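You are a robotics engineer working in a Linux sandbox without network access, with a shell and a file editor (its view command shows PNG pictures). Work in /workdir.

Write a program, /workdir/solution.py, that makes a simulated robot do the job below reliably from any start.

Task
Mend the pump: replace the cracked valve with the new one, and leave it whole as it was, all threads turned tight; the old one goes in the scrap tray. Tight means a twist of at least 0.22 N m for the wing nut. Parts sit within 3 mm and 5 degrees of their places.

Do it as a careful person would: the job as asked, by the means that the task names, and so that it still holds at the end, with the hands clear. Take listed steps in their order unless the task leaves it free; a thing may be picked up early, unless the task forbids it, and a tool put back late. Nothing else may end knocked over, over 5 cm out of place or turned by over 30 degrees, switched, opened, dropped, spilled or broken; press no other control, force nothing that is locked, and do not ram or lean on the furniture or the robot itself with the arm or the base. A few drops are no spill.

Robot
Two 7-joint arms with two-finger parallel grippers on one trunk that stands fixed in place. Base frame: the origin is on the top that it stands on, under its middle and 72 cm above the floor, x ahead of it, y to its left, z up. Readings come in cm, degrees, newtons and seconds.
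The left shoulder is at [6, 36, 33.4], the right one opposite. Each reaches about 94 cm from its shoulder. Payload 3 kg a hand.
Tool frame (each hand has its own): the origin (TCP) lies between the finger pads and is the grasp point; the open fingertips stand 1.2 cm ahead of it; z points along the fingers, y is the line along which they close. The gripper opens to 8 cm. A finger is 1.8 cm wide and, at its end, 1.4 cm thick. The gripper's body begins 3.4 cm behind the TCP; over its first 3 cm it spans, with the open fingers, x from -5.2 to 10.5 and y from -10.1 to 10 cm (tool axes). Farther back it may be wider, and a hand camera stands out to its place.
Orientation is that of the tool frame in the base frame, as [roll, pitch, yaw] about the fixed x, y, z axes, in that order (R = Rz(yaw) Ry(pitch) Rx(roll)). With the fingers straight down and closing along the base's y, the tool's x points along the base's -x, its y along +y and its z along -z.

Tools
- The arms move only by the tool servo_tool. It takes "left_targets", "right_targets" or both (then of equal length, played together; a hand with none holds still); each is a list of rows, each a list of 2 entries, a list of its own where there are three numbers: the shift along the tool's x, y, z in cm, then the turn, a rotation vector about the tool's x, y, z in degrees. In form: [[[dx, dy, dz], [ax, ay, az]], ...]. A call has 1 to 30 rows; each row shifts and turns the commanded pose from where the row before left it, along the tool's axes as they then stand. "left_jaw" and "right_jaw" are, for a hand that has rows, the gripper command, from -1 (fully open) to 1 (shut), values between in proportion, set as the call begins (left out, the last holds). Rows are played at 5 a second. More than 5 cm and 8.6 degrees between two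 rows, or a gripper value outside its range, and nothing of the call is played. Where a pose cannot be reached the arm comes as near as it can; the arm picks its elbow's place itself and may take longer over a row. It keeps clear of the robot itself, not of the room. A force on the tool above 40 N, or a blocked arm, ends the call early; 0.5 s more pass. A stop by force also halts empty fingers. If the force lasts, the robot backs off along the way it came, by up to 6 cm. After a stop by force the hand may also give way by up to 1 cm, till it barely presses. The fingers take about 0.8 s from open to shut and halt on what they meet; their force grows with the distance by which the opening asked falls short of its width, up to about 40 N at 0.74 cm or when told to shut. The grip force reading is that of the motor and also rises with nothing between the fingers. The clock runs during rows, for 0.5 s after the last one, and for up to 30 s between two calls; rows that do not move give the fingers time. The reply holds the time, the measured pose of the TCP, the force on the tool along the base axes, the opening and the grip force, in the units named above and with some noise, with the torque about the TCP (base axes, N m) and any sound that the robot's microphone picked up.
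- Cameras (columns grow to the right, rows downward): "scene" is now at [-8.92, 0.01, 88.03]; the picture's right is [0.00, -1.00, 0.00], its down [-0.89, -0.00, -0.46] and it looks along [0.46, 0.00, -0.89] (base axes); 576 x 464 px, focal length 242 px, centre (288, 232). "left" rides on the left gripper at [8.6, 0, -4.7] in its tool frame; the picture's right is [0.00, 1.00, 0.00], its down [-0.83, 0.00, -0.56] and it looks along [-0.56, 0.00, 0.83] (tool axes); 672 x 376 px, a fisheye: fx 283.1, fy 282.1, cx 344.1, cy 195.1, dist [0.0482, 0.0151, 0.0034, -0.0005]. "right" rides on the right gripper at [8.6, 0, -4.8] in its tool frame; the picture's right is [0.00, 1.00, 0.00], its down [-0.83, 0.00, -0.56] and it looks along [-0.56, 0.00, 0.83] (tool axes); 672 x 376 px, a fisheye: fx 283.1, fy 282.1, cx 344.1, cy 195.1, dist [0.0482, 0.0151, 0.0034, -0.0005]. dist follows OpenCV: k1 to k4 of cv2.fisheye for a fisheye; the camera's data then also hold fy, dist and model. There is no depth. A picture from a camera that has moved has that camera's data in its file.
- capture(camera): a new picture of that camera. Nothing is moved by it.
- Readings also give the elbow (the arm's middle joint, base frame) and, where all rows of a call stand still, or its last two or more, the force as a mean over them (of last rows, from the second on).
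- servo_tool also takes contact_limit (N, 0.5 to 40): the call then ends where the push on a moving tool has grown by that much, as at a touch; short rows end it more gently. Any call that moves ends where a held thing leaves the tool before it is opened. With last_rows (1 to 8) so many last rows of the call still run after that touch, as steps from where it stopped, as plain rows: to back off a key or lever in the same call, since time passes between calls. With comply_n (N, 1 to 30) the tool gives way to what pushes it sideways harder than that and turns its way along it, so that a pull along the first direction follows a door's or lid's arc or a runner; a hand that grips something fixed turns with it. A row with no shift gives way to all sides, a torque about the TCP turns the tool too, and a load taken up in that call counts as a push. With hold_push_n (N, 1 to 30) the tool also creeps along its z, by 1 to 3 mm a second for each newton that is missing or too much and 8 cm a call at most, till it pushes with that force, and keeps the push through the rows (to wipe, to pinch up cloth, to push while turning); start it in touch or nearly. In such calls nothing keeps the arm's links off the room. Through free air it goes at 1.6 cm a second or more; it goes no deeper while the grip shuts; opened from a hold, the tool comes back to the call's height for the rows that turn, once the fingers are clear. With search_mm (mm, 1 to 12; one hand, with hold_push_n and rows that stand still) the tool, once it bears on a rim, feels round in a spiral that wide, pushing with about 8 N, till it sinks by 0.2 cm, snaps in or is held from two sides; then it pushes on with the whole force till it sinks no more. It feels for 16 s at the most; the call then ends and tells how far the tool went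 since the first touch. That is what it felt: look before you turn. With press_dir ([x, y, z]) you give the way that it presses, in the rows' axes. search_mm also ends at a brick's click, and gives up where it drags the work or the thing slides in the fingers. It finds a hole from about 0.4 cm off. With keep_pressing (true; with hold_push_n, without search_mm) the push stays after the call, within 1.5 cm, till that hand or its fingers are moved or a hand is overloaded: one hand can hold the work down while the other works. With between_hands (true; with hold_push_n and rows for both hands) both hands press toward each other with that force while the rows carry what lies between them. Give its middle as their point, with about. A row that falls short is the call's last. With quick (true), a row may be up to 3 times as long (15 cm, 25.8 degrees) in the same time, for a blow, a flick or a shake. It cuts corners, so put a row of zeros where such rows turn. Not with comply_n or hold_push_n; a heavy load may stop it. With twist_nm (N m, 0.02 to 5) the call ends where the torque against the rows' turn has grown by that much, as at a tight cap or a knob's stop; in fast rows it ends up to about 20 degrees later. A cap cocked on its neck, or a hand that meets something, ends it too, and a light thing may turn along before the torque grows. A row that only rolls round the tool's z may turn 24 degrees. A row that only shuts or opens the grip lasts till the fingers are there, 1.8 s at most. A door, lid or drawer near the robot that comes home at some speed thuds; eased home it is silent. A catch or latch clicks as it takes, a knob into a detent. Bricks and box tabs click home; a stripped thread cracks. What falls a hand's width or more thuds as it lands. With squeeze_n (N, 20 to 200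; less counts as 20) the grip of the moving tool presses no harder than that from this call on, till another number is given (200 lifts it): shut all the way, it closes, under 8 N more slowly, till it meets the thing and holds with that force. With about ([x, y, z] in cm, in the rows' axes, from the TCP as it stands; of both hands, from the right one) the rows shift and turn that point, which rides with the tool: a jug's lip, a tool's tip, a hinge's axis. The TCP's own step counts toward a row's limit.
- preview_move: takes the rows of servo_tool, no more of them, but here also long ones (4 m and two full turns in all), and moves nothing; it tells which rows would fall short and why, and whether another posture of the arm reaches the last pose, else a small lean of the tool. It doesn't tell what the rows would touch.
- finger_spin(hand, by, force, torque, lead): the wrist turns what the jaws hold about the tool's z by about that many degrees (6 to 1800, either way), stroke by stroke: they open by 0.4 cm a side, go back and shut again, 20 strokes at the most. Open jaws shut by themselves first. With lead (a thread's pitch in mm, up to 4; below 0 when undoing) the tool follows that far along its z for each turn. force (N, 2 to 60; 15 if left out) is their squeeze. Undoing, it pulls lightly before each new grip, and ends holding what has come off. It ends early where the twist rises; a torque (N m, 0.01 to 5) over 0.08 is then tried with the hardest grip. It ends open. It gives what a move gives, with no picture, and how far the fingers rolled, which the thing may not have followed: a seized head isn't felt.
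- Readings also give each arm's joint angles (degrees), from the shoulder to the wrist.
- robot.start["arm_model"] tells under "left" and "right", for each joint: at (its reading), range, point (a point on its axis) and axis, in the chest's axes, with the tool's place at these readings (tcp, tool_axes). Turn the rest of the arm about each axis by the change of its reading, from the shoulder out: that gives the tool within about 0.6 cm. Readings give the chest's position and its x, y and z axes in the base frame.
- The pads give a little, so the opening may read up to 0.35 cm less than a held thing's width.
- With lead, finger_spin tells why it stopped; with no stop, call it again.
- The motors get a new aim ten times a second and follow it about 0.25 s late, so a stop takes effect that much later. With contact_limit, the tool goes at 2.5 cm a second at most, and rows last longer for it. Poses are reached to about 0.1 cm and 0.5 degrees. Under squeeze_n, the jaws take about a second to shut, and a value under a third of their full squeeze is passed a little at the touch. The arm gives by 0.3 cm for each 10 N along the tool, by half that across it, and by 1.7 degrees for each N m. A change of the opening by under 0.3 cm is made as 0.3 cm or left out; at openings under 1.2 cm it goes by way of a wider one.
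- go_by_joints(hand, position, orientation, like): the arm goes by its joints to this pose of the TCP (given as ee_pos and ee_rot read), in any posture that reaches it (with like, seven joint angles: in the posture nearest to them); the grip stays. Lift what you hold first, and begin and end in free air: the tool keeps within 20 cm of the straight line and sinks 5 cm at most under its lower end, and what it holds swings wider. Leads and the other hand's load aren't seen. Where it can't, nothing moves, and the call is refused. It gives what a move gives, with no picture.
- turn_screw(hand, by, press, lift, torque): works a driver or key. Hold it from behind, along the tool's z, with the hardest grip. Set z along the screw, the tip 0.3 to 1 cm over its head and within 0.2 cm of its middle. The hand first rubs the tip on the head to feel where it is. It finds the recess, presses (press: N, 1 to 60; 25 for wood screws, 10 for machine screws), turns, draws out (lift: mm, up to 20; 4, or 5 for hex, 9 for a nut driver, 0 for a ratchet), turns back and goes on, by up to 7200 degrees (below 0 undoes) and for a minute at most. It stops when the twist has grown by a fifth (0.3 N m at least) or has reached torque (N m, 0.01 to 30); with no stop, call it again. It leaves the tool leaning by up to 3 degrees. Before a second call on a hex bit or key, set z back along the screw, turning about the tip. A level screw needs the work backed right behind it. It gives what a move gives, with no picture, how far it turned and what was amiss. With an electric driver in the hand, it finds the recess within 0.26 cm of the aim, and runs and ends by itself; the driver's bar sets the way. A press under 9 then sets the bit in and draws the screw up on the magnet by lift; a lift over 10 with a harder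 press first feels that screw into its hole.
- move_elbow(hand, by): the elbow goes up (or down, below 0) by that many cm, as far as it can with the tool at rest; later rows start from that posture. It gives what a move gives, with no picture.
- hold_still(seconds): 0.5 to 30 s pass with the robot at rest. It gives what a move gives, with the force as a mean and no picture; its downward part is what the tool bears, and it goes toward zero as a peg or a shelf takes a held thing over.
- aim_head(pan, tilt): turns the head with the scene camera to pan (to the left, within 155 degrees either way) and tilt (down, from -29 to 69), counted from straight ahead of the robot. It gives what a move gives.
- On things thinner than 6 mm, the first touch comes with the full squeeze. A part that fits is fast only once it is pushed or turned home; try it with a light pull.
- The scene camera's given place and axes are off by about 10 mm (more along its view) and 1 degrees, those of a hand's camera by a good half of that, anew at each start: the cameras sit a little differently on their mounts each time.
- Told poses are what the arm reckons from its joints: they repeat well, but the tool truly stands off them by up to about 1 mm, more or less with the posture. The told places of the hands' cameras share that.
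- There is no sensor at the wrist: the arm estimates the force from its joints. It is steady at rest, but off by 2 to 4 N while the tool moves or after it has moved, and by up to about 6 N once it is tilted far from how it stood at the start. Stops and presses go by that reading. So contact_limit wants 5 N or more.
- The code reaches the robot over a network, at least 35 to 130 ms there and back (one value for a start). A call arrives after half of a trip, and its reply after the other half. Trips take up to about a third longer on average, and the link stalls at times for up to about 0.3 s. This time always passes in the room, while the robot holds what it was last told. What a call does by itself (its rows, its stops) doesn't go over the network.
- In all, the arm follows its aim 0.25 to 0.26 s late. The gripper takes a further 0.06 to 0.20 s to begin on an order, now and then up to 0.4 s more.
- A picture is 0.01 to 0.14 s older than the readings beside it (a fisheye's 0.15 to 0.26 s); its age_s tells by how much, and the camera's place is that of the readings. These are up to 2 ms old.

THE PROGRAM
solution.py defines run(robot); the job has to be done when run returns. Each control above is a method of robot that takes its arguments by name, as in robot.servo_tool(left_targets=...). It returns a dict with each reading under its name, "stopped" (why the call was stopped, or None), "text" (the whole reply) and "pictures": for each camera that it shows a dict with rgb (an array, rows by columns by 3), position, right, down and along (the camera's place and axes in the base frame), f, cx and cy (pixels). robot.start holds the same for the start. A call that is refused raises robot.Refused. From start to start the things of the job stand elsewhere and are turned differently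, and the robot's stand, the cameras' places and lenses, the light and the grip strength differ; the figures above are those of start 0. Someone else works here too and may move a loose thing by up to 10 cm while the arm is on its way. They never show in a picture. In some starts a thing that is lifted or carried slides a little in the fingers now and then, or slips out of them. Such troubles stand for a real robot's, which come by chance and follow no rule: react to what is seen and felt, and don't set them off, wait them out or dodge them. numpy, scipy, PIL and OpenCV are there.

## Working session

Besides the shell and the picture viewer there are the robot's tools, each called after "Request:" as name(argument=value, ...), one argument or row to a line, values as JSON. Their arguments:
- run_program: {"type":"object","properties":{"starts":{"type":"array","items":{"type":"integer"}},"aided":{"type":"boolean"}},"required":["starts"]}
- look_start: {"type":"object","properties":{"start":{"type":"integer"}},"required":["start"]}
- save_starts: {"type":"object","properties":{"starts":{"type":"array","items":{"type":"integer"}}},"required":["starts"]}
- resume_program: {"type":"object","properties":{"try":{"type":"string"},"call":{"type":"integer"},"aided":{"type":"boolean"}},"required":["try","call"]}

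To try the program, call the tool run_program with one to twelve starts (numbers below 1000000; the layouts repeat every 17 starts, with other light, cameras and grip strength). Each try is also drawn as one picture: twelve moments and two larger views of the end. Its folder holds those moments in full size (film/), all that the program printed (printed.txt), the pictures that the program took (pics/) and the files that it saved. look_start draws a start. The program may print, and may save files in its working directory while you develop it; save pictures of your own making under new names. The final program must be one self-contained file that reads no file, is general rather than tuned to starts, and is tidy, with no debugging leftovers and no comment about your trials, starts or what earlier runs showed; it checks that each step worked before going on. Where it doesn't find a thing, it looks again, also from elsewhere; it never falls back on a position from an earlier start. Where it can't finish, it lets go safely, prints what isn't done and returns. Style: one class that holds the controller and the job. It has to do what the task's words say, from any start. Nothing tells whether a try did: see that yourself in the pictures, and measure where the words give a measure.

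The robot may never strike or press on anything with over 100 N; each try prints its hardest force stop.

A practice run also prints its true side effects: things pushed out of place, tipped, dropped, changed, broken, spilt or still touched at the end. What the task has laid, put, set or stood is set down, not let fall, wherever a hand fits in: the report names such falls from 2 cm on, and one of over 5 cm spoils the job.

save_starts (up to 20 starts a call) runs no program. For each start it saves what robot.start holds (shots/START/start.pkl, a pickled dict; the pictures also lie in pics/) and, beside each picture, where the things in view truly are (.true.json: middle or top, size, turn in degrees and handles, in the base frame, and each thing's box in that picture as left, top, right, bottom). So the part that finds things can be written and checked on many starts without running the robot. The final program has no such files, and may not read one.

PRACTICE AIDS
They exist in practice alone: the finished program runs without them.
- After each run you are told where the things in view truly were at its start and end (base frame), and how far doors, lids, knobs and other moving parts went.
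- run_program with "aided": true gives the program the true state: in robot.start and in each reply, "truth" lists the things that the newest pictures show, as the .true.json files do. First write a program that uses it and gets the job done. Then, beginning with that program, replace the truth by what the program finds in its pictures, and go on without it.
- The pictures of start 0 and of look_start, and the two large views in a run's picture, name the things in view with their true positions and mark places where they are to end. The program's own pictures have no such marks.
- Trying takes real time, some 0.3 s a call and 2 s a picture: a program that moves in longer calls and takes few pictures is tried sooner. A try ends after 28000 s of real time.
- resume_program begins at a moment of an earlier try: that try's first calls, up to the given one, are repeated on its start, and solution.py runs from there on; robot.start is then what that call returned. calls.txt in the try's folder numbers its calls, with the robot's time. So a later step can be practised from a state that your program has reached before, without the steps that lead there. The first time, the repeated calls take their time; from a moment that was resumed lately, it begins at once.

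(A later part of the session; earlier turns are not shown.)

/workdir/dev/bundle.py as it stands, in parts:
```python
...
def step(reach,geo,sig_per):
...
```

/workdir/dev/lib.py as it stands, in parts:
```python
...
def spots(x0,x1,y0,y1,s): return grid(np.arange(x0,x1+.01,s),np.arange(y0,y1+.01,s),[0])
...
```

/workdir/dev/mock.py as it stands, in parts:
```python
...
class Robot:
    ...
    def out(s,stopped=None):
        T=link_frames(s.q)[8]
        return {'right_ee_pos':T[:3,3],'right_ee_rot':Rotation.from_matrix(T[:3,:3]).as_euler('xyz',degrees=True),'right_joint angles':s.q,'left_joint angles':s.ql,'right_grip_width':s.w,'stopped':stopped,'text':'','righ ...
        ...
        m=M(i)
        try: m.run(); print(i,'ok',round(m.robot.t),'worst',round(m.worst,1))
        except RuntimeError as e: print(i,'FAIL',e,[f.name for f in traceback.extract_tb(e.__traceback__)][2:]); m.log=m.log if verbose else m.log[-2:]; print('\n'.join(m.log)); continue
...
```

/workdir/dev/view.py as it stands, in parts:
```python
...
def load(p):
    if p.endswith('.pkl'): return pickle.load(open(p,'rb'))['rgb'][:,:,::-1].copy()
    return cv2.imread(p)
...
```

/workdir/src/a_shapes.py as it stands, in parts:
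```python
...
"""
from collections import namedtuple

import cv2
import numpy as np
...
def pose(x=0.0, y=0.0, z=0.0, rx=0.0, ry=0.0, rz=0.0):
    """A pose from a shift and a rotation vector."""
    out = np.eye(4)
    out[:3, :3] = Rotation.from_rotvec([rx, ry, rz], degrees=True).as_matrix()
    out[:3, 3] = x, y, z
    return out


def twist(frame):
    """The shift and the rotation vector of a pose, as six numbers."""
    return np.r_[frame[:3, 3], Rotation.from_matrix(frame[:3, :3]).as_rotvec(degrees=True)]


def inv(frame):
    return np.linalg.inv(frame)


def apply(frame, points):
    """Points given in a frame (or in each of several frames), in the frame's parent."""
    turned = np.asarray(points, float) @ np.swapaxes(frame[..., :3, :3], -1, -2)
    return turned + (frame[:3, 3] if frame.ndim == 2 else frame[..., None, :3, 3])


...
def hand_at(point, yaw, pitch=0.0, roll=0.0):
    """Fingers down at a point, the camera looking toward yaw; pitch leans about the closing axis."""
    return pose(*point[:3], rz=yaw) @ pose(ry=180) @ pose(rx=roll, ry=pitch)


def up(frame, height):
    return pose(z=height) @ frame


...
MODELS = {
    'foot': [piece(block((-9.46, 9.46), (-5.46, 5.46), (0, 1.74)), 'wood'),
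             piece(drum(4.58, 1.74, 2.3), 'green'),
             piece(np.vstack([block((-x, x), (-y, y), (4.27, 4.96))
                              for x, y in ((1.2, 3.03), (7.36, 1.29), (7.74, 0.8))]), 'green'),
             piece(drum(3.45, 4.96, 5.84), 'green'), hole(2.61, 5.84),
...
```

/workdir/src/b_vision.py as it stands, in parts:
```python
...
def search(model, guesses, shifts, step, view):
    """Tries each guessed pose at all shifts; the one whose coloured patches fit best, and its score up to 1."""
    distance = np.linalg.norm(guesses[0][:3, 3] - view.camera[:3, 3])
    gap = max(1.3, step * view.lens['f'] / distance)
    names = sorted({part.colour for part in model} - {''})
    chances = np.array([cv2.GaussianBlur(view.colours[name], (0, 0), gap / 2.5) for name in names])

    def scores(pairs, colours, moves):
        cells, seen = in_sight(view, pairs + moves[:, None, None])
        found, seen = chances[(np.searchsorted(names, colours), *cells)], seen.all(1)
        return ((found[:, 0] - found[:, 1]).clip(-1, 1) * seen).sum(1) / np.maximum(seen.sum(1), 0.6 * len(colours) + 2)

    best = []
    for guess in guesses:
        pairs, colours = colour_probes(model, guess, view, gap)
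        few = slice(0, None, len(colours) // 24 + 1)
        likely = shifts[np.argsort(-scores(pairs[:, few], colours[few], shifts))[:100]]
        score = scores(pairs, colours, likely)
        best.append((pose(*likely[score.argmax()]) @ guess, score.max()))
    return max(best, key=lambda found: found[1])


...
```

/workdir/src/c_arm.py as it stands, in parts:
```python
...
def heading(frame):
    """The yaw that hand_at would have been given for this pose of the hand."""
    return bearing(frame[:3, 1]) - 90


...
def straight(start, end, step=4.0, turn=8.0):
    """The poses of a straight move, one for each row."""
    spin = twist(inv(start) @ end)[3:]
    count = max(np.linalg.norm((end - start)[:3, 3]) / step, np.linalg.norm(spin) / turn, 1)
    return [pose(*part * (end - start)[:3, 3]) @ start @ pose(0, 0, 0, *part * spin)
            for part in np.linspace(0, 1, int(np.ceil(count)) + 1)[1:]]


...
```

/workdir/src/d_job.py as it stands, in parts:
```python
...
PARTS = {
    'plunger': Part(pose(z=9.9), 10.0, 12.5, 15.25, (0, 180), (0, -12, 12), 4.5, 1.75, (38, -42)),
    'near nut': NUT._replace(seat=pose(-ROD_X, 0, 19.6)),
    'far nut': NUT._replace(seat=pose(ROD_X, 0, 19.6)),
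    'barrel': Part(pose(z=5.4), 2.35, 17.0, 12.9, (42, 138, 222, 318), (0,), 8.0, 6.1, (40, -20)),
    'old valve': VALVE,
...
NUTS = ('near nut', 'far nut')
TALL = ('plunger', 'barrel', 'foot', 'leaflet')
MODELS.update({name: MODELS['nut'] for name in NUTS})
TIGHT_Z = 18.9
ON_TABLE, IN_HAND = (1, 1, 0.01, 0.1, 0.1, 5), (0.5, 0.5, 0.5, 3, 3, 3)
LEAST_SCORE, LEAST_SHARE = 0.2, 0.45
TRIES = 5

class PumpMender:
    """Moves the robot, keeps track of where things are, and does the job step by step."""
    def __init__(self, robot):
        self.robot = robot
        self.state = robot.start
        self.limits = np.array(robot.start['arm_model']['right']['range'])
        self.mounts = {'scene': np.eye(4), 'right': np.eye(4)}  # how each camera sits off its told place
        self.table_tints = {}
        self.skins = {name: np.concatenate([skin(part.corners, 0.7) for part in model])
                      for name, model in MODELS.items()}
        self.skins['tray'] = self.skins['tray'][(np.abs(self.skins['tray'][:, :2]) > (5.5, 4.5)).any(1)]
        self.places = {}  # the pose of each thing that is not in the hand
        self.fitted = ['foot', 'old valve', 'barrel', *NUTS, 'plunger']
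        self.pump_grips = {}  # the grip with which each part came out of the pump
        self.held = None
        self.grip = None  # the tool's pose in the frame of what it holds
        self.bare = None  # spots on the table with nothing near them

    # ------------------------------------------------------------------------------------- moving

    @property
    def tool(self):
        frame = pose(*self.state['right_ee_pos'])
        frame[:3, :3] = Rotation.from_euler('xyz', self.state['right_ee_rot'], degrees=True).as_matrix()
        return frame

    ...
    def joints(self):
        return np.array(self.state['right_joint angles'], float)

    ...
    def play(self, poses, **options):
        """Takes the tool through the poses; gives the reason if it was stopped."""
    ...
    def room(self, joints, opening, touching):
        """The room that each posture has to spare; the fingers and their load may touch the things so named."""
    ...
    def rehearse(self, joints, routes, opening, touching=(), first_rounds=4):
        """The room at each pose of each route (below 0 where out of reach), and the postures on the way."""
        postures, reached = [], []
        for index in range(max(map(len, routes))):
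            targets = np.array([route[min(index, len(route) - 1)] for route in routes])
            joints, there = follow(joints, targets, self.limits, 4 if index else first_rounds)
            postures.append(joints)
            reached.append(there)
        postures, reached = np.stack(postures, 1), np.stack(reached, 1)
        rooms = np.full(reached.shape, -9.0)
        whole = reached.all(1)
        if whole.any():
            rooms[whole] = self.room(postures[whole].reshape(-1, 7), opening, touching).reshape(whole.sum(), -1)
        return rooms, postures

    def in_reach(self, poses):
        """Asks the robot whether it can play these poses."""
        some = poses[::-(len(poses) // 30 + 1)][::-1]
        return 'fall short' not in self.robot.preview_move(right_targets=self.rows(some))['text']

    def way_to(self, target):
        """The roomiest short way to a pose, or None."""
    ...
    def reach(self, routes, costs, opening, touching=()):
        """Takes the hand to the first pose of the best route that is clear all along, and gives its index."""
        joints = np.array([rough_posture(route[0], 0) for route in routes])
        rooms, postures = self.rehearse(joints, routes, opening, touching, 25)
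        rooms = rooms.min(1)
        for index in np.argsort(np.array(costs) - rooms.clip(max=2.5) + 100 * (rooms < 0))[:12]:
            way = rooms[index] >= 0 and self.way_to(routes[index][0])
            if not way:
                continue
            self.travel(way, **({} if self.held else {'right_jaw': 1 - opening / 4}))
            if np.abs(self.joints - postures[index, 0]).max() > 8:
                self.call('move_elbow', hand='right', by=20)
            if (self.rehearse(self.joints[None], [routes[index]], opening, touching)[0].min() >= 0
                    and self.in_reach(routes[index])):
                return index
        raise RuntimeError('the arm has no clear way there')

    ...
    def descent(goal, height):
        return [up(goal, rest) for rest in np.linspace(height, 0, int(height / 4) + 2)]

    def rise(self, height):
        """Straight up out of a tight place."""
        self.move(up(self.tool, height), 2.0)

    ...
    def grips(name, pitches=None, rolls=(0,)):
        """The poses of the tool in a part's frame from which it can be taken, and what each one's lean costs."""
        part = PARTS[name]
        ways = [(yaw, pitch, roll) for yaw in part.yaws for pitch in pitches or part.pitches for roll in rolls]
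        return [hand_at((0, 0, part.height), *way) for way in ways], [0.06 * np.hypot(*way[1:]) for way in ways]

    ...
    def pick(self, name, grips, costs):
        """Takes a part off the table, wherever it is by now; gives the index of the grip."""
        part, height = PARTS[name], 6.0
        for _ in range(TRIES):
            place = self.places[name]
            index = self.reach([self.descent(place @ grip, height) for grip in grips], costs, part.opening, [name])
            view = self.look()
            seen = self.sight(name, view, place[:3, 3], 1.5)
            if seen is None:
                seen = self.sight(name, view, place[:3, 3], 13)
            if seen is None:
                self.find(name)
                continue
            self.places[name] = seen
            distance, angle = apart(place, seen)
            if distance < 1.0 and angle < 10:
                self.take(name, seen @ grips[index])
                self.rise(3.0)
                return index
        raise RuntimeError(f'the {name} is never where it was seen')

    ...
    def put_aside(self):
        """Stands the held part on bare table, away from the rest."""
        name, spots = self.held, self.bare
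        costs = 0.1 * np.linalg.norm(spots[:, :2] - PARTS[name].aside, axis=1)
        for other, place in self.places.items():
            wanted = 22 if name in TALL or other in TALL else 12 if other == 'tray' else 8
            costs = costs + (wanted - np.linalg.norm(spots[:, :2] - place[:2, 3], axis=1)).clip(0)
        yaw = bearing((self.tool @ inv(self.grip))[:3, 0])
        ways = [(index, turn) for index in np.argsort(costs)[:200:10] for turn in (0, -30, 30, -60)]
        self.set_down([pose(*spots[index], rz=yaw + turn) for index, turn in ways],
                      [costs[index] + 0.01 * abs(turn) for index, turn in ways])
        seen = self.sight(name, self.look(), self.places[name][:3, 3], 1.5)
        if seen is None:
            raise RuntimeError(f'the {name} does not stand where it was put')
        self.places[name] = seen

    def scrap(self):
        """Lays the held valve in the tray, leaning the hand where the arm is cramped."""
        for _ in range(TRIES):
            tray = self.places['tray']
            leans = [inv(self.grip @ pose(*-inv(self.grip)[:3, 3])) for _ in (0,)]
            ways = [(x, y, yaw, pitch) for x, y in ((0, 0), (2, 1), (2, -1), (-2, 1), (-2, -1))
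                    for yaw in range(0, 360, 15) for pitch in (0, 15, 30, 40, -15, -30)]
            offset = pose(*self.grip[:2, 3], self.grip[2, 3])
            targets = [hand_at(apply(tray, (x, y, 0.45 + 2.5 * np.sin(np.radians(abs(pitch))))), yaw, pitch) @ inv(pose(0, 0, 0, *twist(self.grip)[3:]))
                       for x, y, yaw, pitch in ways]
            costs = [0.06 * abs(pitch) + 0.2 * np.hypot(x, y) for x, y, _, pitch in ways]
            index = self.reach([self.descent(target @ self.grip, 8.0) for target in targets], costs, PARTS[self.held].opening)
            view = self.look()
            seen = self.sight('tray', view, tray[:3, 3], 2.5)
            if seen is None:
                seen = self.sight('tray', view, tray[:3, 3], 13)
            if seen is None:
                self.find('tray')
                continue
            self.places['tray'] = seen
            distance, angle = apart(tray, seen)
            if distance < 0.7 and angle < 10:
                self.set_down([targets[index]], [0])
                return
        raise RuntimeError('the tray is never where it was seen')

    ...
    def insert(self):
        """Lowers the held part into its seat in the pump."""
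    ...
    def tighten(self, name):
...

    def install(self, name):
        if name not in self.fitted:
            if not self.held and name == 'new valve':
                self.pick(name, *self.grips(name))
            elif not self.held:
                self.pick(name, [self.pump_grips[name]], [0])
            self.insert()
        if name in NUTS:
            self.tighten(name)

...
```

```bash
cd /workdir; python - <<'EOF'
import re
p='src/d_job.py'; s=open(p).read()
def rep(a,b,cnt=1):
    global s
    assert s.count(a)>=1,a
    s=s.replace(a,b,cnt)
rep("""        self.bare = None  # spots on the table with nothing near them
""","""        self.bare = None  # spots on the table with nothing near them
        self.loosened = set()
        self.nut_yaws = {}  # how each nut was turned when it came off its rod
        self.safe_z = 0.0  # the height from which the hand last came down
""")
rep("LEAST_SCORE, LEAST_SHARE = 0.2, 0.45\n","LEAST_SCORE, LEAST_SHARE, LEAST_ROOM = 0.2, 0.45, -0.3\n")
rep("""        whole = reached.all(1)
        if whole.any():
            rooms[whole] = self.room(postures[whole].reshape(-1, 7), opening, touching).reshape(whole.sum(), -1)
""","""        whole = np.flatnonzero(reached.all(1))
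        for some in np.array_split(whole, whole.size * reached.shape[1] // 400 + 1) if whole.size else ():
            rooms[some] = self.room(postures[some].reshape(-1, 7), opening, touching).reshape(len(some), -1)
""")
rep("""        for index in np.argsort(np.array(costs) - rooms.clip(max=2.5) + 100 * (rooms < 0))[:12]:
            way = rooms[index] >= 0 and self.way_to(routes[index][0])
""","""        for index in np.argsort(np.array(costs) - rooms.clip(max=2.5) - 30 * rooms.clip(max=0.3))[:12]:
            way = rooms[index] >= LEAST_ROOM and self.way_to(routes[index][0])
""")
rep("""            if (self.rehearse(self.joints[None], [routes[index]], opening, touching)[0].min() >= 0
                    and self.in_reach(routes[index])):
                return index
""","""            if (self.rehearse(self.joints[None], [routes[index]], opening, touching)[0].min() >= LEAST_ROOM
                    and self.in_reach(routes[index])):
                self.safe_z = self.tool[2, 3]
                return index
""")
rep("""        part, height = PARTS[name], 6.0
        for _ in range(TRIES):
            place = self.places[name]
            index = self.reach([self.descent(place @ grip, height) for grip in grips], costs, part.opening, [name])
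""","""        part, height = PARTS[name], 6.0
        for _ in range(TRIES):
            place = self.places[name]
            index = self.reach([self.descent(place @ grip, height) for grip in grips], costs, part.opening, [name])
""")
rep("""            leans = [inv(self.grip @ pose(*-inv(self.grip)[:3, 3])) for _ in (0,)]
""","")
rep("""            offset = pose(*self.grip[:2, 3], self.grip[2, 3])
            targets = [hand_at(apply(tray, (x, y, 0.45 + 2.5 * np.sin(np.radians(abs(pitch))))), yaw, pitch) @ inv(pose(0, 0, 0, *twist(self.grip)[3:]))
                       for x, y, yaw, pitch in ways]
""","""            unturn = pose(0, 0, 0, *-twist(self.grip)[3:])
            targets = [hand_at(apply(tray, (x, y, TRAY_FLOOR + 2.5 * np.sin(np.radians(abs(pitch))))), yaw, pitch) @ unturn
                       for x, y, yaw, pitch in ways]
""")
rep("TIGHT_Z = 18.9\n","TIGHT_Z, TRAY_FLOOR = 18.9, 0.4\n")
a=s.index("    def install(self, name):"); 
s=s[:a]+'''    def fetch_valve(self, name):
        """Takes a valve from straight above; one that lies too near the robot for that is moved first."""
        upright = self.grips(name)
        leaning = self.grips(name, (-30, -20, -10, 10, 20, 30, 40, 50), (0, -10, 10))
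        while self.pick(name, upright[0] + leaning[0], upright[1] + [3 + cost for cost in leaning[1]]) >= len(upright[0]):
            self.put_aside()

    def install(self, name):
        if name not in self.fitted:
            if not self.held and name == 'new valve':
                self.fetch_valve(name)
            elif not self.held:
                self.pick(name, [self.pump_grips[name]], [0])
            self.insert()
        if name in NUTS:
            self.tighten(name)

    def withdraw(self):
        self.rise(8.0)

    def note(self, *what):
        pass

    def steps(self):
        return [('find the things', self.survey),
                *((f'take out the {name}', partial(self.remove, name)) for name in ('plunger', *NUTS, 'barrel', 'old valve')),
                *((f'put in the {name}', partial(self.install, name)) for name in ('new valve', 'barrel', *NUTS, 'plunger')),
                ('clear the hand', self.withdraw)]

    def attempt(self, what, step):
        for _ in range(TRIES):
            try:
                step()
                return True
            except (RuntimeError, self.robot.Refused) as trouble:
                print(f'Trying to {what}: {trouble}')
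                self.play(straight(self.tool, up(self.tool, max(self.safe_z - self.tool[2, 3], 0)), 2.0))
        return False

    def run(self):
        steps = self.steps()
        while steps and self.attempt(*steps[0]):
            steps.pop(0)
        print('Not done: ' + ', '.join(what for what, _ in steps) if steps else 'The pump is mended.')


def run(robot):
    PumpMender(robot).run()
'''
open(p,'w').write(s)
p='src/a_shapes.py'; s=open(p).read()
rep("from collections import namedtuple\n","from collections import namedtuple\nfrom functools import partial\n")
open(p,'w').write(s)
p='src/b_vision.py'; s=open(p).read()
rep("""        likely = shifts[np.argsort(-scores(pairs[:, few], colours[few], shifts))[:100]]
""","""        rough = [scores(pairs[:, few], colours[few], some) for some in np.array_split(shifts, len(shifts) // 2000 + 1)]
        likely = shifts[np.argsort(-np.concatenate(rough))[:100]]
""")
open(p,'w').write(s)
EOF
cat > src/z_dev.py <<'EOF'


# ======================================================================== development harness
import os, pickle, sys, time, json, traceback, inspect
np.set_printoptions(precision=2, suppress=True, linewidth=220)
LOG = None
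def log(*a):
    print(*a, file=LOG, flush=True)
def f6(T):
    return '-' if T is None else str(twist(T).round(2))
class Proxy:
    def __init__(s, robot): s.r = robot; s.n = 0; s.start = robot.start; s.Refused = robot.Refused
    def __getattr__(s, name):
        def f(**k):
            s.n += 1
            try: out = getattr(s.r, name)(**k)
            except s.Refused as e:
                log(f'#{s.n} {name} REFUSED {e}'); raise
            who = [fr.function for fr in inspect.stack(0)[1:9] if fr.function not in ('call', 'play', 'travel', 'f', 'attempt', 'run', '<genexpr>')][:3]
            extra = ' | '.join(l for l in out.get('text', '').split('\n') if l and not l.startswith(('left_', 'right_', 't:', 'chest', 'head pan', 'right joints allow')))
            opts = {a: (round(b, 2) if isinstance(b, float) else b) for a, b in k.items() if a not in ('right_targets', 'position', 'orientation', 'like')}
            if name == 'servo_tool' or name in ('move_elbow', 'go_by_joints', 'finger_spin'):
                log(f"#{s.n} {out['t']:.1f} {'<'.join(who)} {name if name != 'servo_tool' else len(k.get('right_targets', []))} {opts or ''} p{out['right_ee_pos']} r{out['right_ee_rot']} F{out['right_contact_force']} w{out['right_grip_width']} g{out['right_finger_force']} q{np.round(out['right_joint angles']).astype(int)} {'STOP ' + str(out['stopped']) if out['stopped'] else ''} {extra[:260]}")
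            elif name == 'preview_move':
                if 'every row' not in extra: log(f'#{s.n} preview {extra[:200]}')
            elif extra and name != 'capture': log(f'#{s.n} {name} {extra[:200]}')
            return out
        return f
_locate, _fit = locate, fit
def mname(model):
    return next((k for k, v in MODELS.items() if v is model), 'pump')
def locate(model, guesses, spans, *a):
    t = time.process_time(); out = _locate(model, guesses, spans, *a)
    log(f'      locate {mname(model)} span {spans} -> {f6(out[0])} score {out[1]:.2f} share {out[2]:.2f} cpu {time.process_time() - t:.1f}')
    if DEV.views: DEV.views[-1]['fits'].append((mname(model), list(DEV.fitted), out))
    return out
KEEP = ('mounts', 'table_tints', 'places', 'fitted', 'pump_grips', 'held', 'grip', 'bare', 'loosened', 'nut_yaws', 'safe_z')
class Dev(PumpMender):
    def __init__(s, robot):
        global LOG, DEV
        LOG = open('log.txt', 'w'); DEV = s
        super().__init__(Proxy(robot)); s.views = []; s.skip = None
        if robot.start['t'] > 0.5:
            snap = pickle.load(open(open('/workdir/dev/resume.txt').read().strip(), 'rb'))
            s.robot.n, s.skip = snap.pop('n'), snap.pop('what'); s.__dict__.update(snap)
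    def snapshot(s, what):
        state = {k: v for k, v in s.__dict__.items() if k not in ('robot', 'state', 'skins', 'limits', 'views', 'skip')}
        pickle.dump(dict(state, n=s.robot.n, what=what), open(f'snap_{s.robot.n}.pkl', 'wb'))
    def steps(s):
        steps = super().steps()
        if s.skip: steps = steps[[w for w, _ in steps].index(s.skip):]
        def wrapped(what, step):
            def go():
                log(f'=== {what} (snap_{s.robot.n}) t={s.state["t"]} cpu={time.process_time():.0f}'); s.snapshot(what)
                try: step()
                except Exception as e:
                    log('!!! ', repr(e), [f'{f.name}:{f.lineno}' for f in traceback.extract_tb(e.__traceback__)][1:]); raise
                finally: s.flush()
            return go
        return [(w, wrapped(w, f)) for w, f in steps]
    def flush(s):
        for v in s.views: pickle.dump(v, open(f'view_{v["n"]}.pkl', 'wb'))
        s.views = []
    def look(s, camera='right'):
        s.flush(); v = super().look(camera); truth = s.state.get('truth') or []
        s.views.append(dict(n=s.robot.n, lens=dict(v.lens), camera=v.camera, robot=v.robot, tool=s.tool, width=s.width, truth=truth, fits=[], name=camera, state=pickle.loads(pickle.dumps({k: getattr(s, k) for k in KEEP if k != 'bare'})), q=s.joints, ql=s.state['left_joint angles']))
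        log(f'   view_{s.robot.n} {camera} ' + ' '.join(f"{t['name'].split()[-1] if 'valve' not in t['name'] else t['name'][:3]}{t.get('centre', t.get('top'))}/{t['yaw']:.0f}/{t.get('tilt', 0):.0f}".replace(' ', '') for t in truth if t['name'] != 'leaflet'))
        return v
    def sight_pump(s, view):
        before = s.places['foot']; super().sight_pump(view); log('      pump', f6(s.places['foot']), 'same' if before is s.places['foot'] else '')
    def sight_load(s, view):
        before = s.grip; super().sight_load(view); log('      load moved in hand by', f6(before @ inv(s.grip)))
    def calibrate(s):
        super().calibrate(); log('      calibrated', f6(s.places['foot']), 'mount', f6(s.mounts['right']))
    def reach(s, routes, costs, opening, touching=()):
        t = time.process_time(); i = super().reach(routes, costs, opening, touching); g = routes[i][-1]
        r = s.rehearse(s.joints[None], [routes[i]], opening, touching)[0].min()
        log(f'      reach {g[:3, 3]} yaw {heading(g) % 360:.0f} lean {twist(inv(hand_at((0, 0, 0), heading(g))) @ g)[3:5]} room {r:.1f} of {len(routes)} cpu {time.process_time() - t:.1f}')
        return i
    def note(s, *what): log('      note', *what)
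def run(robot):
    global TRIES
    d = Dev(robot)
    try: d.run()
    finally:
        d.flush(); import resource; log('END', d.state['t'], 'cpu', time.process_time(), 'MB', resource.getrusage(0).ru_maxrss // 1024)
EOF
cat > src/build.sh <<'EOF'
#!/bin/sh
# build.sh [dev]
cd /workdir
cat src/a_shapes.py src/b_vision.py src/c_arm.py src/d_job.py > solution.py
[ "$1" = dev ] && cat src/z_dev.py >> solution.py
python -m py_compile solution.py && echo built $1 $(wc -l < solution.py) lines
EOF
chmod +x src/build.sh; src/build.sh dev
sed -i "s/try: m.run(); print/try:\n            for w,f in m.steps(): f()\n            print/" dev/mock.py; tail -12 dev/mock.py; time python dev/mock.py 0 8 13 14
```

```text
built dev 1226 lines
        r=s.rehearse(s.joints[None],[routes[i]],opening,touching)[0].min()
        s.log.append(f'   {who:10s} {str(s.held):9s} {g[:3,3]} yaw {heading(g)%360:.0f} lean {twist(inv(hand_at((0,0,0),heading(g)))@g)[3:5]} room {r:.1f} q {s.joints.round()} t {s.robot.t:.0f} cpu {time.time()-t:.1f}')
        s.worst=min(getattr(s,'worst',9),r); return i
if __name__=='__main__':
    verbose='-v' in sys.argv
    for i in [int(a) for a in sys.argv[1:] if a!='-v']:
        m=M(i)
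        try:
            for w,f in m.steps(): f()
            print(i,'ok',round(m.robot.t),'worst',round(m.worst,1))
        except RuntimeError as e: print(i,'FAIL',e,[f.name for f in traceback.extract_tb(e.__traceback__)][2:]); m.log=m.log if verbose else m.log[-2:]; print('\n'.join(m.log)); continue
        if verbose: print('\n'.join(m.log))
Still running in the background as job /tmp/bash_jobs.1000/cd436c71e490 (pid 3295).
```

```bash
cat /tmp/bash_jobs.1000/cd436c71e490/stdout | tail -5; kill -- -$(cat /tmp/bash_jobs.1000/cd436c71e490/pid); cd /workdir; sed -i "s/s.worst=min(getattr(s,'worst',9),r); return i/s.worst=min(getattr(s,'worst',9),r)\n        if '-v' in sys.argv: print(s.log.pop(),flush=True)\n        return i/" dev/mock.py; timeout 120 python dev/mock.py 0 -v
```

```text
        try:
            for w,f in m.steps(): f()
            print(i,'ok',round(m.robot.t),'worst',round(m.worst,1))
        except RuntimeError as e: print(i,'FAIL',e,[f.name for f in traceback.extract_tb(e.__traceback__)][2:]); m.log=m.log if verbose else m.log[-2:]; print('\n'.join(m.log)); continue
        if verbose: print('\n'.join(m.log))
   survey     None      [15.6  6.2 34. ] yaw 70 lean [-0.  0.] room 4.0 q [ 78. -20.  -1. 139.  -0.  61.   7.] t 9 cpu 0.2
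   survey     None      [20.8  8.6 34. ] yaw 160 lean [0. 0.] room 4.0 q [ 73. -14.  -1. 132.  -0.  61. -88.] t 15 cpu 0.2
   survey     None      [18.7  6.4 34. ] yaw 115 lean [-0.  0.] room 4.0 q [ 68. -19.   5. 137.   2.  61. -43.] t 17 cpu 0.2
   pull_out   None      [17.  10.  25.1] yaw 90 lean [0. 0.] room 1.6 q [ 75. -15.   1. 128.   0.  67. -14.] t 21 cpu 0.2
   set_down   plunger   [ 38.  -42.   15.2] yaw 90 lean [ 0. -0.] room 4.0 q [ -10.  -25.   -0.  168.   -0.   37. -101.] t 39 cpu 0.3
   go_to_nut  None      [15.1  5.7 21.5] yaw 180 lean [0. 0.] room 2.4 q [  75.  -17.   -0.  150.   -0.   48. -105.] t 50 cpu 0.6
   go_to_nut  None      [15.1  5.7 21.5] yaw 180 lean [0. 0.] room 2.4 q [  75.  -17.   -1.  150.   -0.   48. -105.] t 62 cpu 0.4
   pull_out   None      [17.   3.6 21.1] yaw 255 lean [-0.  0.] room 2.2 q [  80.  -17.   -6.  150.   -2.   47. -179.] t 66 cpu 0.3
   set_down   near nut  [36.  -2.   1.5] yaw 225 lean [-0.  0.] room 3.2 q [  48.   19.    0.  145.   -0.   16. -176.] t 76 cpu 0.4
   go_to_nut  None      [15.1 18.5 21.5] yaw 180 lean [0. 0.] room 2.4 q [  78.    3.   -0.  127.    0.   50. -102.] t 86 cpu 0.7
   go_to_nut  None      [15.1 18.5 21.5] yaw 180 lean [0. 0.] room 2.4 q [  79.    3.   -1.  127.    0.   50. -102.] t 98 cpu 0.5
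   pull_out   None      [17.  16.4 21.1] yaw 255 lean [-0.  0.] room 2.2 q [  80.    4.   -2.  127.    0.   50. -177.] t 102 cpu 0.3
   set_down   far nut   [32.  -9.   1.5] yaw 225 lean [-0.  0.] room 2.8 q [  46.   11.    0.  159.   -0.    9. -179.] t 113 cpu 0.7
   pull_out   None      [17.  10.  18.3] yaw 132 lean [-0.  0.] room 0.9 q [ 78. -14.  -1. 131.  -0.  63. -55.] t 123 cpu 0.3
   set_down   barrel    [ 44.  -23.   12.9] yaw 132 lean [0. 0.] room 4.0 q [  18.   -8.    1.  156.    0.   32. -113.] t 137 cpu 0.5
   pull_out   None      [17.  10.   7.3] yaw 132 lean [-0.  0.] room 0.9 q [ 76.  -6.   0. 139.   0.  46. -55.] t 147 cpu 0.4
   scrap      old valve [ 22.5 -22.4   3.7] yaw 210 lean [ -0. -30.] room 1.8 q [  37.  -12.   -0.  169.    4.   53. -176.] t 162 cpu 0.6
   set_down   old valve [ 22.5 -22.4   3.7] yaw 210 lean [ -0. -30.] room 1.8 q [  37.   -3.   -0.  169.    5.   44. -177.] t 163 cpu 0.2
   pick       None      [ 11.8 -11.1   2.4] yaw 90 lean [ 0. 20.] room 2.5 q [ 78.  -4.   0. 168.  -7.  36.  -6.] t 176 cpu 1.3
   set_down   new valve [ 24.  -11.    2.4] yaw 90 lean [-0. 20.] room 2.6 q [ 65.   6.  -8. 160. -19.  32. -16.] t 182 cpu 0.4
   pick       None      [ 24.  -11.    2.4] yaw 144 lean [-0. 10.] room 2.8 q [ 62.  -2. -12. 169. -41.  16. -54.] t 190 cpu 1.8
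   set_down   new valve [ 24.  -11.    2.4] yaw 144 lean [-0. 10.] room 2.9 q [ 60.   4. -11. 167. -49.  12. -47.] t 195 cpu 0.3
   pick       None      [ 24.  -11.    2.4] yaw 150 lean [ -0. -10.] room 2.6 q [  44.   -2.   14.  169.   38.   17. -130.] t 203 cpu 1.4
   set_down   new valve [ 24.  -11.    2.4] yaw 150 lean [ -0. -10.] room 2.7 q [  46.    4.   13.  167.   45.   13. -135.] t 208 cpu 0.4
   pick       None      [ 24.  -11.    2.4] yaw 156 lean [-0. 10.] room 2.6 q [ 62.  -2. -13. 169. -47.  14. -61.] t 215 cpu 1.4
   set_down   new valve [ 24.  -11.    2.4] yaw 156 lean [-0. 10.] room 2.9 q [ 60.   4. -13. 167. -57.  10. -52.] t 221 cpu 0.3
   pick       None      [ 24.  -11.    2.4] yaw 150 lean [ -0. -10.] room 2.6 q [  46.   -2.   11.  169.   38.   17. -130.] t 228 cpu 1.5
   set_down   new valve [ 24.  -11.    2.4] yaw 150 lean [ -0. -10.] room 2.7 q [  48.    4.   10.  167.   45.   13. -136.] t 234 cpu 0.4
   pick       None      [ 24.  -11.    2.4] yaw 156 lean [-0. 10.] room 2.6 q [ 64.  -2. -16. 169. -48.  14. -61.] t 241 cpu 1.4
   set_down   new valve [ 24.  -11.    2.4] yaw 156 lean [-0. 10.] room 2.9 q [ 63.   4. -16. 167. -56.  10. -53.] t 246 cpu 0.3
   pick       None      [ 24.  -11.    2.4] yaw 150 lean [ -0. -10.] room 2.6 q [  49.   -2.    8.  169.   38.   17. -129.] t 254 cpu 1.5
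   set_down   new valve [ 24.  -11.    2.4] yaw 150 lean [ -0. -10.] room 2.7 q [  51.    4.    8.  167.   46.   13. -136.] t 259 cpu 0.4
   pick       None      [ 24.  -11.    2.4] yaw 138 lean [ -0. -10.] room 2.9 q [  54.   -2.    5.  169.   44.   15. -122.] t 265 cpu 1.5
   set_down   new valve [ 24.  -11.    2.4] yaw 138 lean [ -0. -10.] room 2.9 q [  29.    4.   31.  168.   49.   10. -127.] t 273 cpu 0.3
   pick       None      [ 24.  -11.    2.4] yaw 156 lean [-0. 10.] room 0.7 q [ 14.  -2.  36. 170. -42.  12. -65.] t 282 cpu 1.6
   set_down   new valve [ 24.  -11.    2.3] yaw 156 lean [ 0. 10.] room 2.9 q [ 78.   4. -30. 168. -54.   9. -55.] t 289 cpu 0.3
   pick       None      [ 24.  -11.    2.4] yaw 150 lean [ -0. -10.] room 2.6 q [  85.   -2.  -29.  169.   34.   16. -127.] t 299 cpu 1.5
   set_down   new valve [ 24.  -11.    2.3] yaw 150 lean [  0. -10.] room 2.7 q [  27.    4.   31.  168.   41.   12. -133.] t 306 cpu 0.3
   pick       None      [ 24.  -11.    2.4] yaw 156 lean [-0. 10.] room 0.7 q [ 15.  -2.  35. 170. -42.  12. -64.] t 315 cpu 1.5
   set_down   new valve [ 24.  -11.    2.3] yaw 156 lean [ 0. 10.] room 2.9 q [ 79.   5. -31. 168. -53.   9. -55.] t 322 cpu 0.3
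   pick       None      [ 24.  -11.    2.4] yaw 150 lean [ -0. -10.] room 2.6 q [  86.   -2.  -30.  169.   34.   16. -127.] t 332 cpu 1.5
   set_down   new valve [ 24.  -11.    2.3] yaw 150 lean [  0. -10.] room 2.7 q [  27.    4.   30.  168.   41.   12. -133.] t 339 cpu 0.3
   pick       None      [ 24.  -11.    2.4] yaw 156 lean [-0. 10.] room 0.5 q [ 13.  -3.  37. 170. -42.  12. -65.] t 348 cpu 1.5
   set_down   new valve [ 24.  -11.    2.3] yaw 156 lean [ 0. 10.] room 2.9 q [ 79.   5. -31. 168. -53.   9. -55.] t 356 cpu 0.3
   pick       None      [ 24.  -11.    2.4] yaw 150 lean [ -0. -10.] room 2.6 q [  87.   -2.  -30.  169.   34.   16. -126.] t 365 cpu 1.5
   set_down   new valve [ 24.  -11.    2.3] yaw 150 lean [  0. -10.] room 2.7 q [  28.    4.   30.  168.   41.   12. -133.] t 372 cpu 0.3
   pick       None      [ 24.  -11.    2.4] yaw 156 lean [-0. 10.] room 0.6 q [ 13.  -3.  37. 170. -42.  12. -65.] t 382 cpu 1.5
   set_down   new valve [ 24.  -11.    2.3] yaw 156 lean [ 0. 10.] room 2.9 q [ 77.   4. -29. 168. -54.   9. -55.] t 389 cpu 0.3
   pick       None      [ 24.  -11.    2.4] yaw 150 lean [ -0. -10.] room 2.6 q [  85.   -2.  -28.  169.   34.   16. -127.] t 398 cpu 1.5
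   set_down   new valve [ 24.  -11.    2.3] yaw 150 lean [  0. -10.] room 2.7 q [  29.    4.   29.  168.   41.   12. -133.] t 405 cpu 0.3
   pick       None      [ 24.  -11.    2.4] yaw 156 lean [-0. 10.] room 0.7 q [ 14.  -2.  36. 170. -42.  12. -65.] t 415 cpu 1.6
   set_down   new valve [ 24.  -11.    2.3] yaw 156 lean [ 0. 10.] room 2.9 q [ 78.   4. -30. 168. -53.   9. -55.] t 422 cpu 0.3
   pick       None      [ 24.  -11.    2.4] yaw 150 lean [ -0. -10.] room 2.6 q [  85.   -2.  -29.  169.   34.   16. -127.] t 431 cpu 1.6
   set_down   new valve [ 24.  -11.    2.3] yaw 150 lean [  0. -10.] room 2.7 q [  27.    4.   31.  168.   41.   12. -133.] t 439 cpu 0.3
   pick       None      [ 24.  -11.    2.4] yaw 156 lean [-0. 10.] room 0.7 q [ 15.  -2.  35. 170. -42.  12. -64.] t 448 cpu 1.5
   set_down   new valve [ 24.  -11.    2.3] yaw 156 lean [ 0. 10.] room 2.9 q [ 79.   5. -31. 168. -53.   9. -55.] t 455 cpu 0.3
   pick       None      [ 24.  -11.    2.4] yaw 150 lean [ -0. -10.] room 2.6 q [  86.   -2.  -30.  169.   34.   16. -127.] t 465 cpu 1.6
   set_down   new valve [ 24.  -11.    2.3] yaw 150 lean [  0. -10.] room 2.7 q [  28.    4.   30.  168.   41.   12. -133.] t 472 cpu 0.4
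   pick       None      [ 24.  -11.    2.4] yaw 156 lean [-0. 10.] room 0.6 q [ 13.  -3.  37. 170. -42.  12. -65.] t 481 cpu 1.6
   set_down   new valve [ 24.  -11.    2.3] yaw 156 lean [ 0. 10.] room 2.9 q [ 80.   5. -32. 168. -53.   9. -55.] t 488 cpu 0.3
   pick       None      [ 24.  -11.    2.4] yaw 150 lean [ -0. -10.] room 2.6 q [  84.   -2.  -28.  169.   34.   16. -127.] t 498 cpu 1.5
   set_down   new valve [ 24.  -11.    2.3] yaw 150 lean [  0. -10.] room 2.7 q [  28.    4.   30.  168.   41.   12. -133.] t 505 cpu 0.3
   pick       None      [ 24.  -11.    2.4] yaw 156 lean [-0. 10.] room 0.6 q [ 14.  -3.  37. 170. -42.  12. -65.] t 514 cpu 1.5
   set_down   new valve [ 24.  -11.    2.3] yaw 156 lean [ 0. 10.] room 2.9 q [ 77.   4. -29. 168. -54.   9. -55.] t 522 cpu 0.3
   pick       None      [ 24.  -11.    2.4] yaw 150 lean [ -0. -10.] room 2.6 q [  85.   -2.  -28.  169.   34.   16. -127.] t 531 cpu 1.5
   set_down   new valve [ 24.  -11.    2.3] yaw 150 lean [  0. -10.] room 2.7 q [  29.    4.   29.  168.   41.   12. -133.] t 538 cpu 0.3
   pick       None      [ 24.  -11.    2.4] yaw 156 lean [-0. 10.] room 0.7 q [ 14.  -2.  36. 170. -42.  12. -65.] t 548 cpu 1.5
   set_down   new valve [ 24.  -11.    2.3] yaw 156 lean [ 0. 10.] room 2.9 q [ 78.   4. -30. 168. -53.   9. -55.] t 555 cpu 0.3
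   pick       None      [ 24.  -11.    2.4] yaw 150 lean [ -0. -10.] room 2.6 q [  86.   -2.  -29.  169.   34.   16. -127.] t 564 cpu 1.5
   set_down   new valve [ 24.  -11.    2.3] yaw 150 lean [  0. -10.] room 2.7 q [  27.    4.   31.  168.   41.   12. -133.] t 571 cpu 0.3
   pick       None      [ 24.  -11.    2.4] yaw 156 lean [-0. 10.] room 0.5 q [ 12.  -3.  38. 170. -42.  12. -65.] t 581 cpu 1.5
   set_down   new valve [ 24.  -11.    2.3] yaw 156 lean [ 0. 10.] room 2.9 q [ 79.   5. -31. 168. -53.   9. -55.] t 588 cpu 0.3
   pick       None      [ 24.  -11.    2.4] yaw 150 lean [ -0. -10.] room 2.6 q [  86.   -2.  -30.  169.   34.   16. -127.] t 597 cpu 1.5
   set_down   new valve [ 24.  -11.    2.3] yaw 150 lean [  0. -10.] room 2.7 q [  27.    4.   30.  168.   41.   12. -133.] t 605 cpu 0.3
   pick       None      [ 24.  -11.    2.4] yaw 156 lean [-0. 10.] room 0.5 q [ 13.  -3.  38. 170. -42.  12. -65.] t 614 cpu 1.5
   set_down   new valve [ 24.  -11.    2.3] yaw 156 lean [ 0. 10.] room 2.9 q [ 79.   5. -31. 168. -53.   9. -55.] t 621 cpu 0.4
   pick       None      [ 24.  -11.    2.4] yaw 150 lean [ -0. -10.] room 2.6 q [  86.   -2.  -30.  169.   34.   16. -126.] t 631 cpu 1.5
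   set_down   new valve [ 24.  -11.    2.3] yaw 150 lean [  0. -10.] room 2.7 q [  28.    4.   30.  168.   41.   12. -133.] t 638 cpu 0.3
   pick       None      [ 24.  -11.    2.4] yaw 156 lean [-0. 10.] room 0.6 q [ 13.  -3.  37. 170. -42.  12. -65.] t 647 cpu 1.5
   set_down   new valve [ 24.  -11.    2.3] yaw 156 lean [ 0. 10.] room 2.9 q [ 80.   5. -32. 168. -53.   9. -55.] t 654 cpu 0.3
   pick       None      [ 24.  -11.    2.4] yaw 150 lean [ -0. -10.] room 2.6 q [  84.   -2.  -28.  169.   34.   16. -127.] t 664 cpu 1.5
   set_down   new valve [ 24.  -11.    2.3] yaw 150 lean [  0. -10.] room 2.7 q [  28.    4.   29.  168.   41.   12. -133.] t 671 cpu 0.3
   pick       None      [ 24.  -11.    2.4] yaw 156 lean [-0. 10.] room 0.6 q [ 14.  -2.  36. 170. -42.  12. -65.] t 680 cpu 1.5
   set_down   new valve [ 24.  -11.    2.3] yaw 156 lean [ 0. 10.] room 2.9 q [ 78.   4. -30. 168. -54.   9. -55.] t 688 cpu 0.3
   pick       None      [ 24.  -11.    2.4] yaw 150 lean [ -0. -10.] room 2.6 q [  85.   -2.  -29.  169.   34.   16. -127.] t 697 cpu 1.5
   set_down   new valve [ 24.  -11.    2.3] yaw 150 lean [  0. -10.] room 2.7 q [  29.    4.   29.  168.   41.   12. -133.] t 704 cpu 0.3
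   pick       None      [ 24.  -11.    2.4] yaw 156 lean [-0. 10.] room 0.7 q [ 15.  -2.  35. 170. -42.  12. -64.] t 714 cpu 1.5
   set_down   new valve [ 24.  -11.    2.3] yaw 156 lean [ 0. 10.] room 2.9 q [ 79.   5. -31. 168. -53.   9. -55.] t 721 cpu 0.3
   pick       None      [ 24.  -11.    2.4] yaw 150 lean [ -0. -10.] room 2.6 q [  86.   -2.  -30.  169.   34.   16. -127.] t 730 cpu 1.5
   set_down   new valve [ 24.  -11.    2.3] yaw 150 lean [  0. -10.] room 2.7 q [  27.    4.   30.  168.   41.   12. -133.] t 737 cpu 0.3
   pick       None      [ 24.  -11.    2.4] yaw 156 lean [-0. 10.] room 0.5 q [ 13.  -3.  37. 170. -42.  12. -65.] t 747 cpu 1.5
   set_down   new valve [ 24.  -11.    2.3] yaw 156 lean [ 0. 10.] room 2.9 q [ 79.   5. -31. 168. -53.   9. -55.] t 754 cpu 0.3
   pick       None      [ 24.  -11.    2.4] yaw 150 lean [ -0. -10.] room 2.6 q [  87.   -2.  -30.  169.   34.   16. -126.] t 763 cpu 1.5
   set_down   new valve [ 24.  -11.    2.3] yaw 150 lean [  0. -10.] room 2.7 q [  28.    4.   30.  168.   41.   12. -133.] t 771 cpu 0.3
   pick       None      [ 24.  -11.    2.4] yaw 156 lean [-0. 10.] room 0.6 q [ 13.  -3.  37. 170. -42.  12. -65.] t 780 cpu 1.5
   set_down   new valve [ 24.  -11.    2.3] yaw 156 lean [ 0. 10.] room 2.9 q [ 77.   4. -29. 168. -54.   9. -55.] t 787 cpu 0.3
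   pick       None      [ 24.  -11.    2.4] yaw 150 lean [ -0. -10.] room 2.6 q [  85.   -2.  -28.  169.   34.   16. -127.] t 797 cpu 1.5
   set_down   new valve [ 24.  -11.    2.3] yaw 150 lean [  0. -10.] room 2.7 q [  29.    4.   29.  168.   41.   12. -133.] t 804 cpu 0.3
   pick       None      [ 24.  -11.    2.4] yaw 156 lean [-0. 10.] room 0.7 q [ 14.  -2.  36. 170. -42.  12. -65.] t 813 cpu 1.5
   set_down   new valve [ 24.  -11.    2.3] yaw 156 lean [ 0. 10.] room 2.9 q [ 78.   4. -30. 168. -53.   9. -55.] t 820 cpu 0.3
   pick       None      [ 24.  -11.    2.4] yaw 150 lean [ -0. -10.] room 2.6 q [  85.   -2.  -29.  169.   34.   16. -127.] t 830 cpu 1.5
   set_down   new valve [ 24.  -11.    2.3] yaw 150 lean [  0. -10.] room 2.7 q [  27.    4.   31.  168.   41.   12. -133.] t 837 cpu 0.3
   pick       None      [ 24.  -11.    2.4] yaw 156 lean [-0. 10.] room 0.7 q [ 15.  -2.  35. 170. -42.  12. -64.] t 846 cpu 1.7
   set_down   new valve [ 24.  -11.    2.3] yaw 156 lean [ 0. 10.] room 2.9 q [ 79.   5. -31. 168. -53.   9. -55.] t 854 cpu 0.3
   pick       None      [ 24.  -11.    2.4] yaw 150 lean [ -0. -10.] room 2.6 q [  86.   -2.  -30.  169.   34.   16. -127.] t 863 cpu 1.6
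   set_down   new valve [ 24.  -11.    2.3] yaw 150 lean [  0. -10.] room 2.7 q [  28.    4.   30.  168.   41.   12. -133.] t 870 cpu 0.3
   pick       None      [ 24.  -11.    2.4] yaw 156 lean [-0. 10.] room 0.6 q [ 13.  -3.  37. 170. -42.  12. -65.] t 880 cpu 1.8
   set_down   new valve [ 24.  -11.    2.3] yaw 156 lean [ 0. 10.] room 2.9 q [ 80.   5. -32. 168. -53.   9. -55.] t 887 cpu 0.4
   pick       None      [ 24.  -11.    2.4] yaw 150 lean [ -0. -10.] room 2.6 q [  84.   -2.  -28.  169.   34.   16. -127.] t 896 cpu 1.6
   set_down   new valve [ 24.  -11.    2.3] yaw 150 lean [  0. -10.] room 2.7 q [  28.    4.   30.  168.   41.   12. -133.] t 903 cpu 0.3
   pick       None      [ 24.  -11.    2.4] yaw 156 lean [-0. 10.] room 0.6 q [ 14.  -3.  37. 170. -42.  12. -65.] t 913 cpu 1.6
   set_down   new valve [ 24.  -11.    2.3] yaw 156 lean [ 0. 10.] room 2.9 q [ 77.   4. -29. 168. -54.   9. -55.] t 920 cpu 0.3
   pick       None      [ 24.  -11.    2.4] yaw 150 lean [ -0. -10.] room 2.6 q [  85.   -2.  -28.  169.   34.   16. -127.] t 929 cpu 1.7
   set_down   new valve [ 24.  -11.    2.3] yaw 150 lean [  0. -10.] room 2.7 q [  29.    4.   29.  168.   41.   12. -133.] t 937 cpu 0.3
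   pick       None      [ 24.  -11.    2.4] yaw 156 lean [-0. 10.] room 0.7 q [ 14.  -2.  36. 170. -42.  12. -65.] t 946 cpu 1.6
   set_down   new valve [ 24.  -11.    2.3] yaw 156 lean [ 0. 10.] room 2.9 q [ 78.   4. -30. 168. -53.   9. -55.] t 953 cpu 0.3
   pick       None      [ 24.  -11.    2.4] yaw 150 lean [ -0. -10.] room 2.6 q [  86.   -2.  -29.  169.   34.   16. -127.] t 963 cpu 1.6
   set_down   new valve [ 24.  -11.    2.3] yaw 150 lean [  0. -10.] room 2.7 q [  27.    4.   31.  168.   41.   12. -133.] t 970 cpu 0.3
   pick       None      [ 24.  -11.    2.4] yaw 156 lean [-0. 10.] room 0.5 q [ 12.  -3.  38. 170. -42.  12. -65.] t 979 cpu 1.5
   set_down   new valve [ 24.  -11.    2.3] yaw 156 lean [ 0. 10.] room 2.9 q [ 79.   5. -31. 168. -53.   9. -55.] t 986 cpu 0.3
   pick       None      [ 24.  -11.    2.4] yaw 150 lean [ -0. -10.] room 2.6 q [  86.   -2.  -30.  169.   34.   16. -127.] t 996 cpu 1.5
   set_down   new valve [ 24.  -11.    2.3] yaw 150 lean [  0. -10.] room 2.7 q [  27.    4.   30.  168.   41.   12. -133.] t 1003 cpu 0.3
   pick       None      [ 24.  -11.    2.4] yaw 156 lean [-0. 10.] room 0.5 q [ 13.  -3.  38. 170. -42.  12. -65.] t 1012 cpu 1.5
   set_down   new valve [ 24.  -11.    2.3] yaw 156 lean [ 0. 10.] room 2.9 q [ 79.   5. -31. 168. -53.   9. -55.] t 1020 cpu 0.3
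   pick       None      [ 24.  -11.    2.4] yaw 150 lean [ -0. -10.] room 2.6 q [  86.   -2.  -30.  169.   34.   16. -126.] t 1029 cpu 1.5
   set_down   new valve [ 24.  -11.    2.3] yaw 150 lean [  0. -10.] room 2.7 q [  28.    4.   30.  168.   41.   12. -133.] t 1036 cpu 0.3
   pick       None      [ 24.  -11.    2.4] yaw 156 lean [-0. 10.] room 0.6 q [ 13.  -3.  37. 170. -42.  12. -65.] t 1046 cpu 1.5
   set_down   new valve [ 24.  -11.    2.3] yaw 156 lean [ 0. 10.] room 2.9 q [ 80.   5. -32. 168. -53.   9. -55.] t 1053 cpu 0.3
   pick       None      [ 24.  -11.    2.4] yaw 150 lean [ -0. -10.] room 2.6 q [  84.   -2.  -28.  169.   34.   16. -127.] t 1062 cpu 1.5
   set_down   new valve [ 24.  -11.    2.3] yaw 150 lean [  0. -10.] room 2.7 q [  28.    4.   29.  168.   41.   12. -133.] t 1069 cpu 0.3
   pick       None      [ 24.  -11.    2.4] yaw 156 lean [-0. 10.] room 0.6 q [ 14.  -2.  36. 170. -42.  12. -65.] t 1079 cpu 1.4
   set_down   new valve [ 24.  -11.    2.3] yaw 156 lean [ 0. 10.] room 2.9 q [ 78.   4. -30. 168. -54.   9. -55.] t 1086 cpu 0.3
   pick       None      [ 24.  -11.    2.4] yaw 150 lean [ -0. -10.] room 2.6 q [  85.   -2.  -29.  169.   34.   16. -127.] t 1095 cpu 1.4
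   set_down   new valve [ 24.  -11.    2.3] yaw 150 lean [  0. -10.] room 2.7 q [  29.    4.   29.  168.   41.   12. -133.] t 1103 cpu 0.3
```

```bash
cd /workdir; python - <<'EOF'
p='src/d_job.py'; s=open(p).read()
def rep(a,b,cnt=1):
    global s
    assert s.count(a)>=1,a
    s=s.replace(a,b,cnt)
rep("""        costs = 0.1 * np.linalg.norm(spots[:, :2] - PARTS[name].aside, axis=1)
""","""        costs = 0.1 * np.linalg.norm(spots[:, :2] - PARTS[name].aside, axis=1)
        costs += 2 * ((31 if name in TALL else 36) - np.linalg.norm(spots - SHOULDER, axis=1)).clip(0)
""")
rep("""        while self.pick(name, upright[0] + leaning[0], upright[1] + [3 + cost for cost in leaning[1]]) >= len(upright[0]):
            self.put_aside()
""","""        if self.pick(name, upright[0] + leaning[0], upright[1] + [3 + cost for cost in leaning[1]]) >= len(upright[0]):
            self.put_aside()
            self.pick(name, *upright)
""")
open(p,'w').write(s)
EOF
src/build.sh dev; (timeout 200 python dev/mock.py 0 8 | tail -8 ) & (timeout 200 python dev/mock.py 13 14 | tail -8); wait
```

```text
built dev 1228 lines
13 ok 310 worst 0.6
14 FAIL the arm has no clear way there ['fetch_valve', 'pick', 'reach', 'reach']
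   scrap      old valve [17.1 -4.4  2.7] yaw 135 lean [-0.  0.] room 1.6 q [ 70.  -5.   1. 168.   0.  17. -65.] t 165 cpu 0.9
   set_down   old valve [17.1 -4.4  2.7] yaw 135 lean [-0.  0.] room 1.6 q [ 70.   5.   1. 167.  -0.   9. -64.] t 167 cpu 0.2
0 ok 317 worst 0.9
8 ok 320 worst 0.9
```

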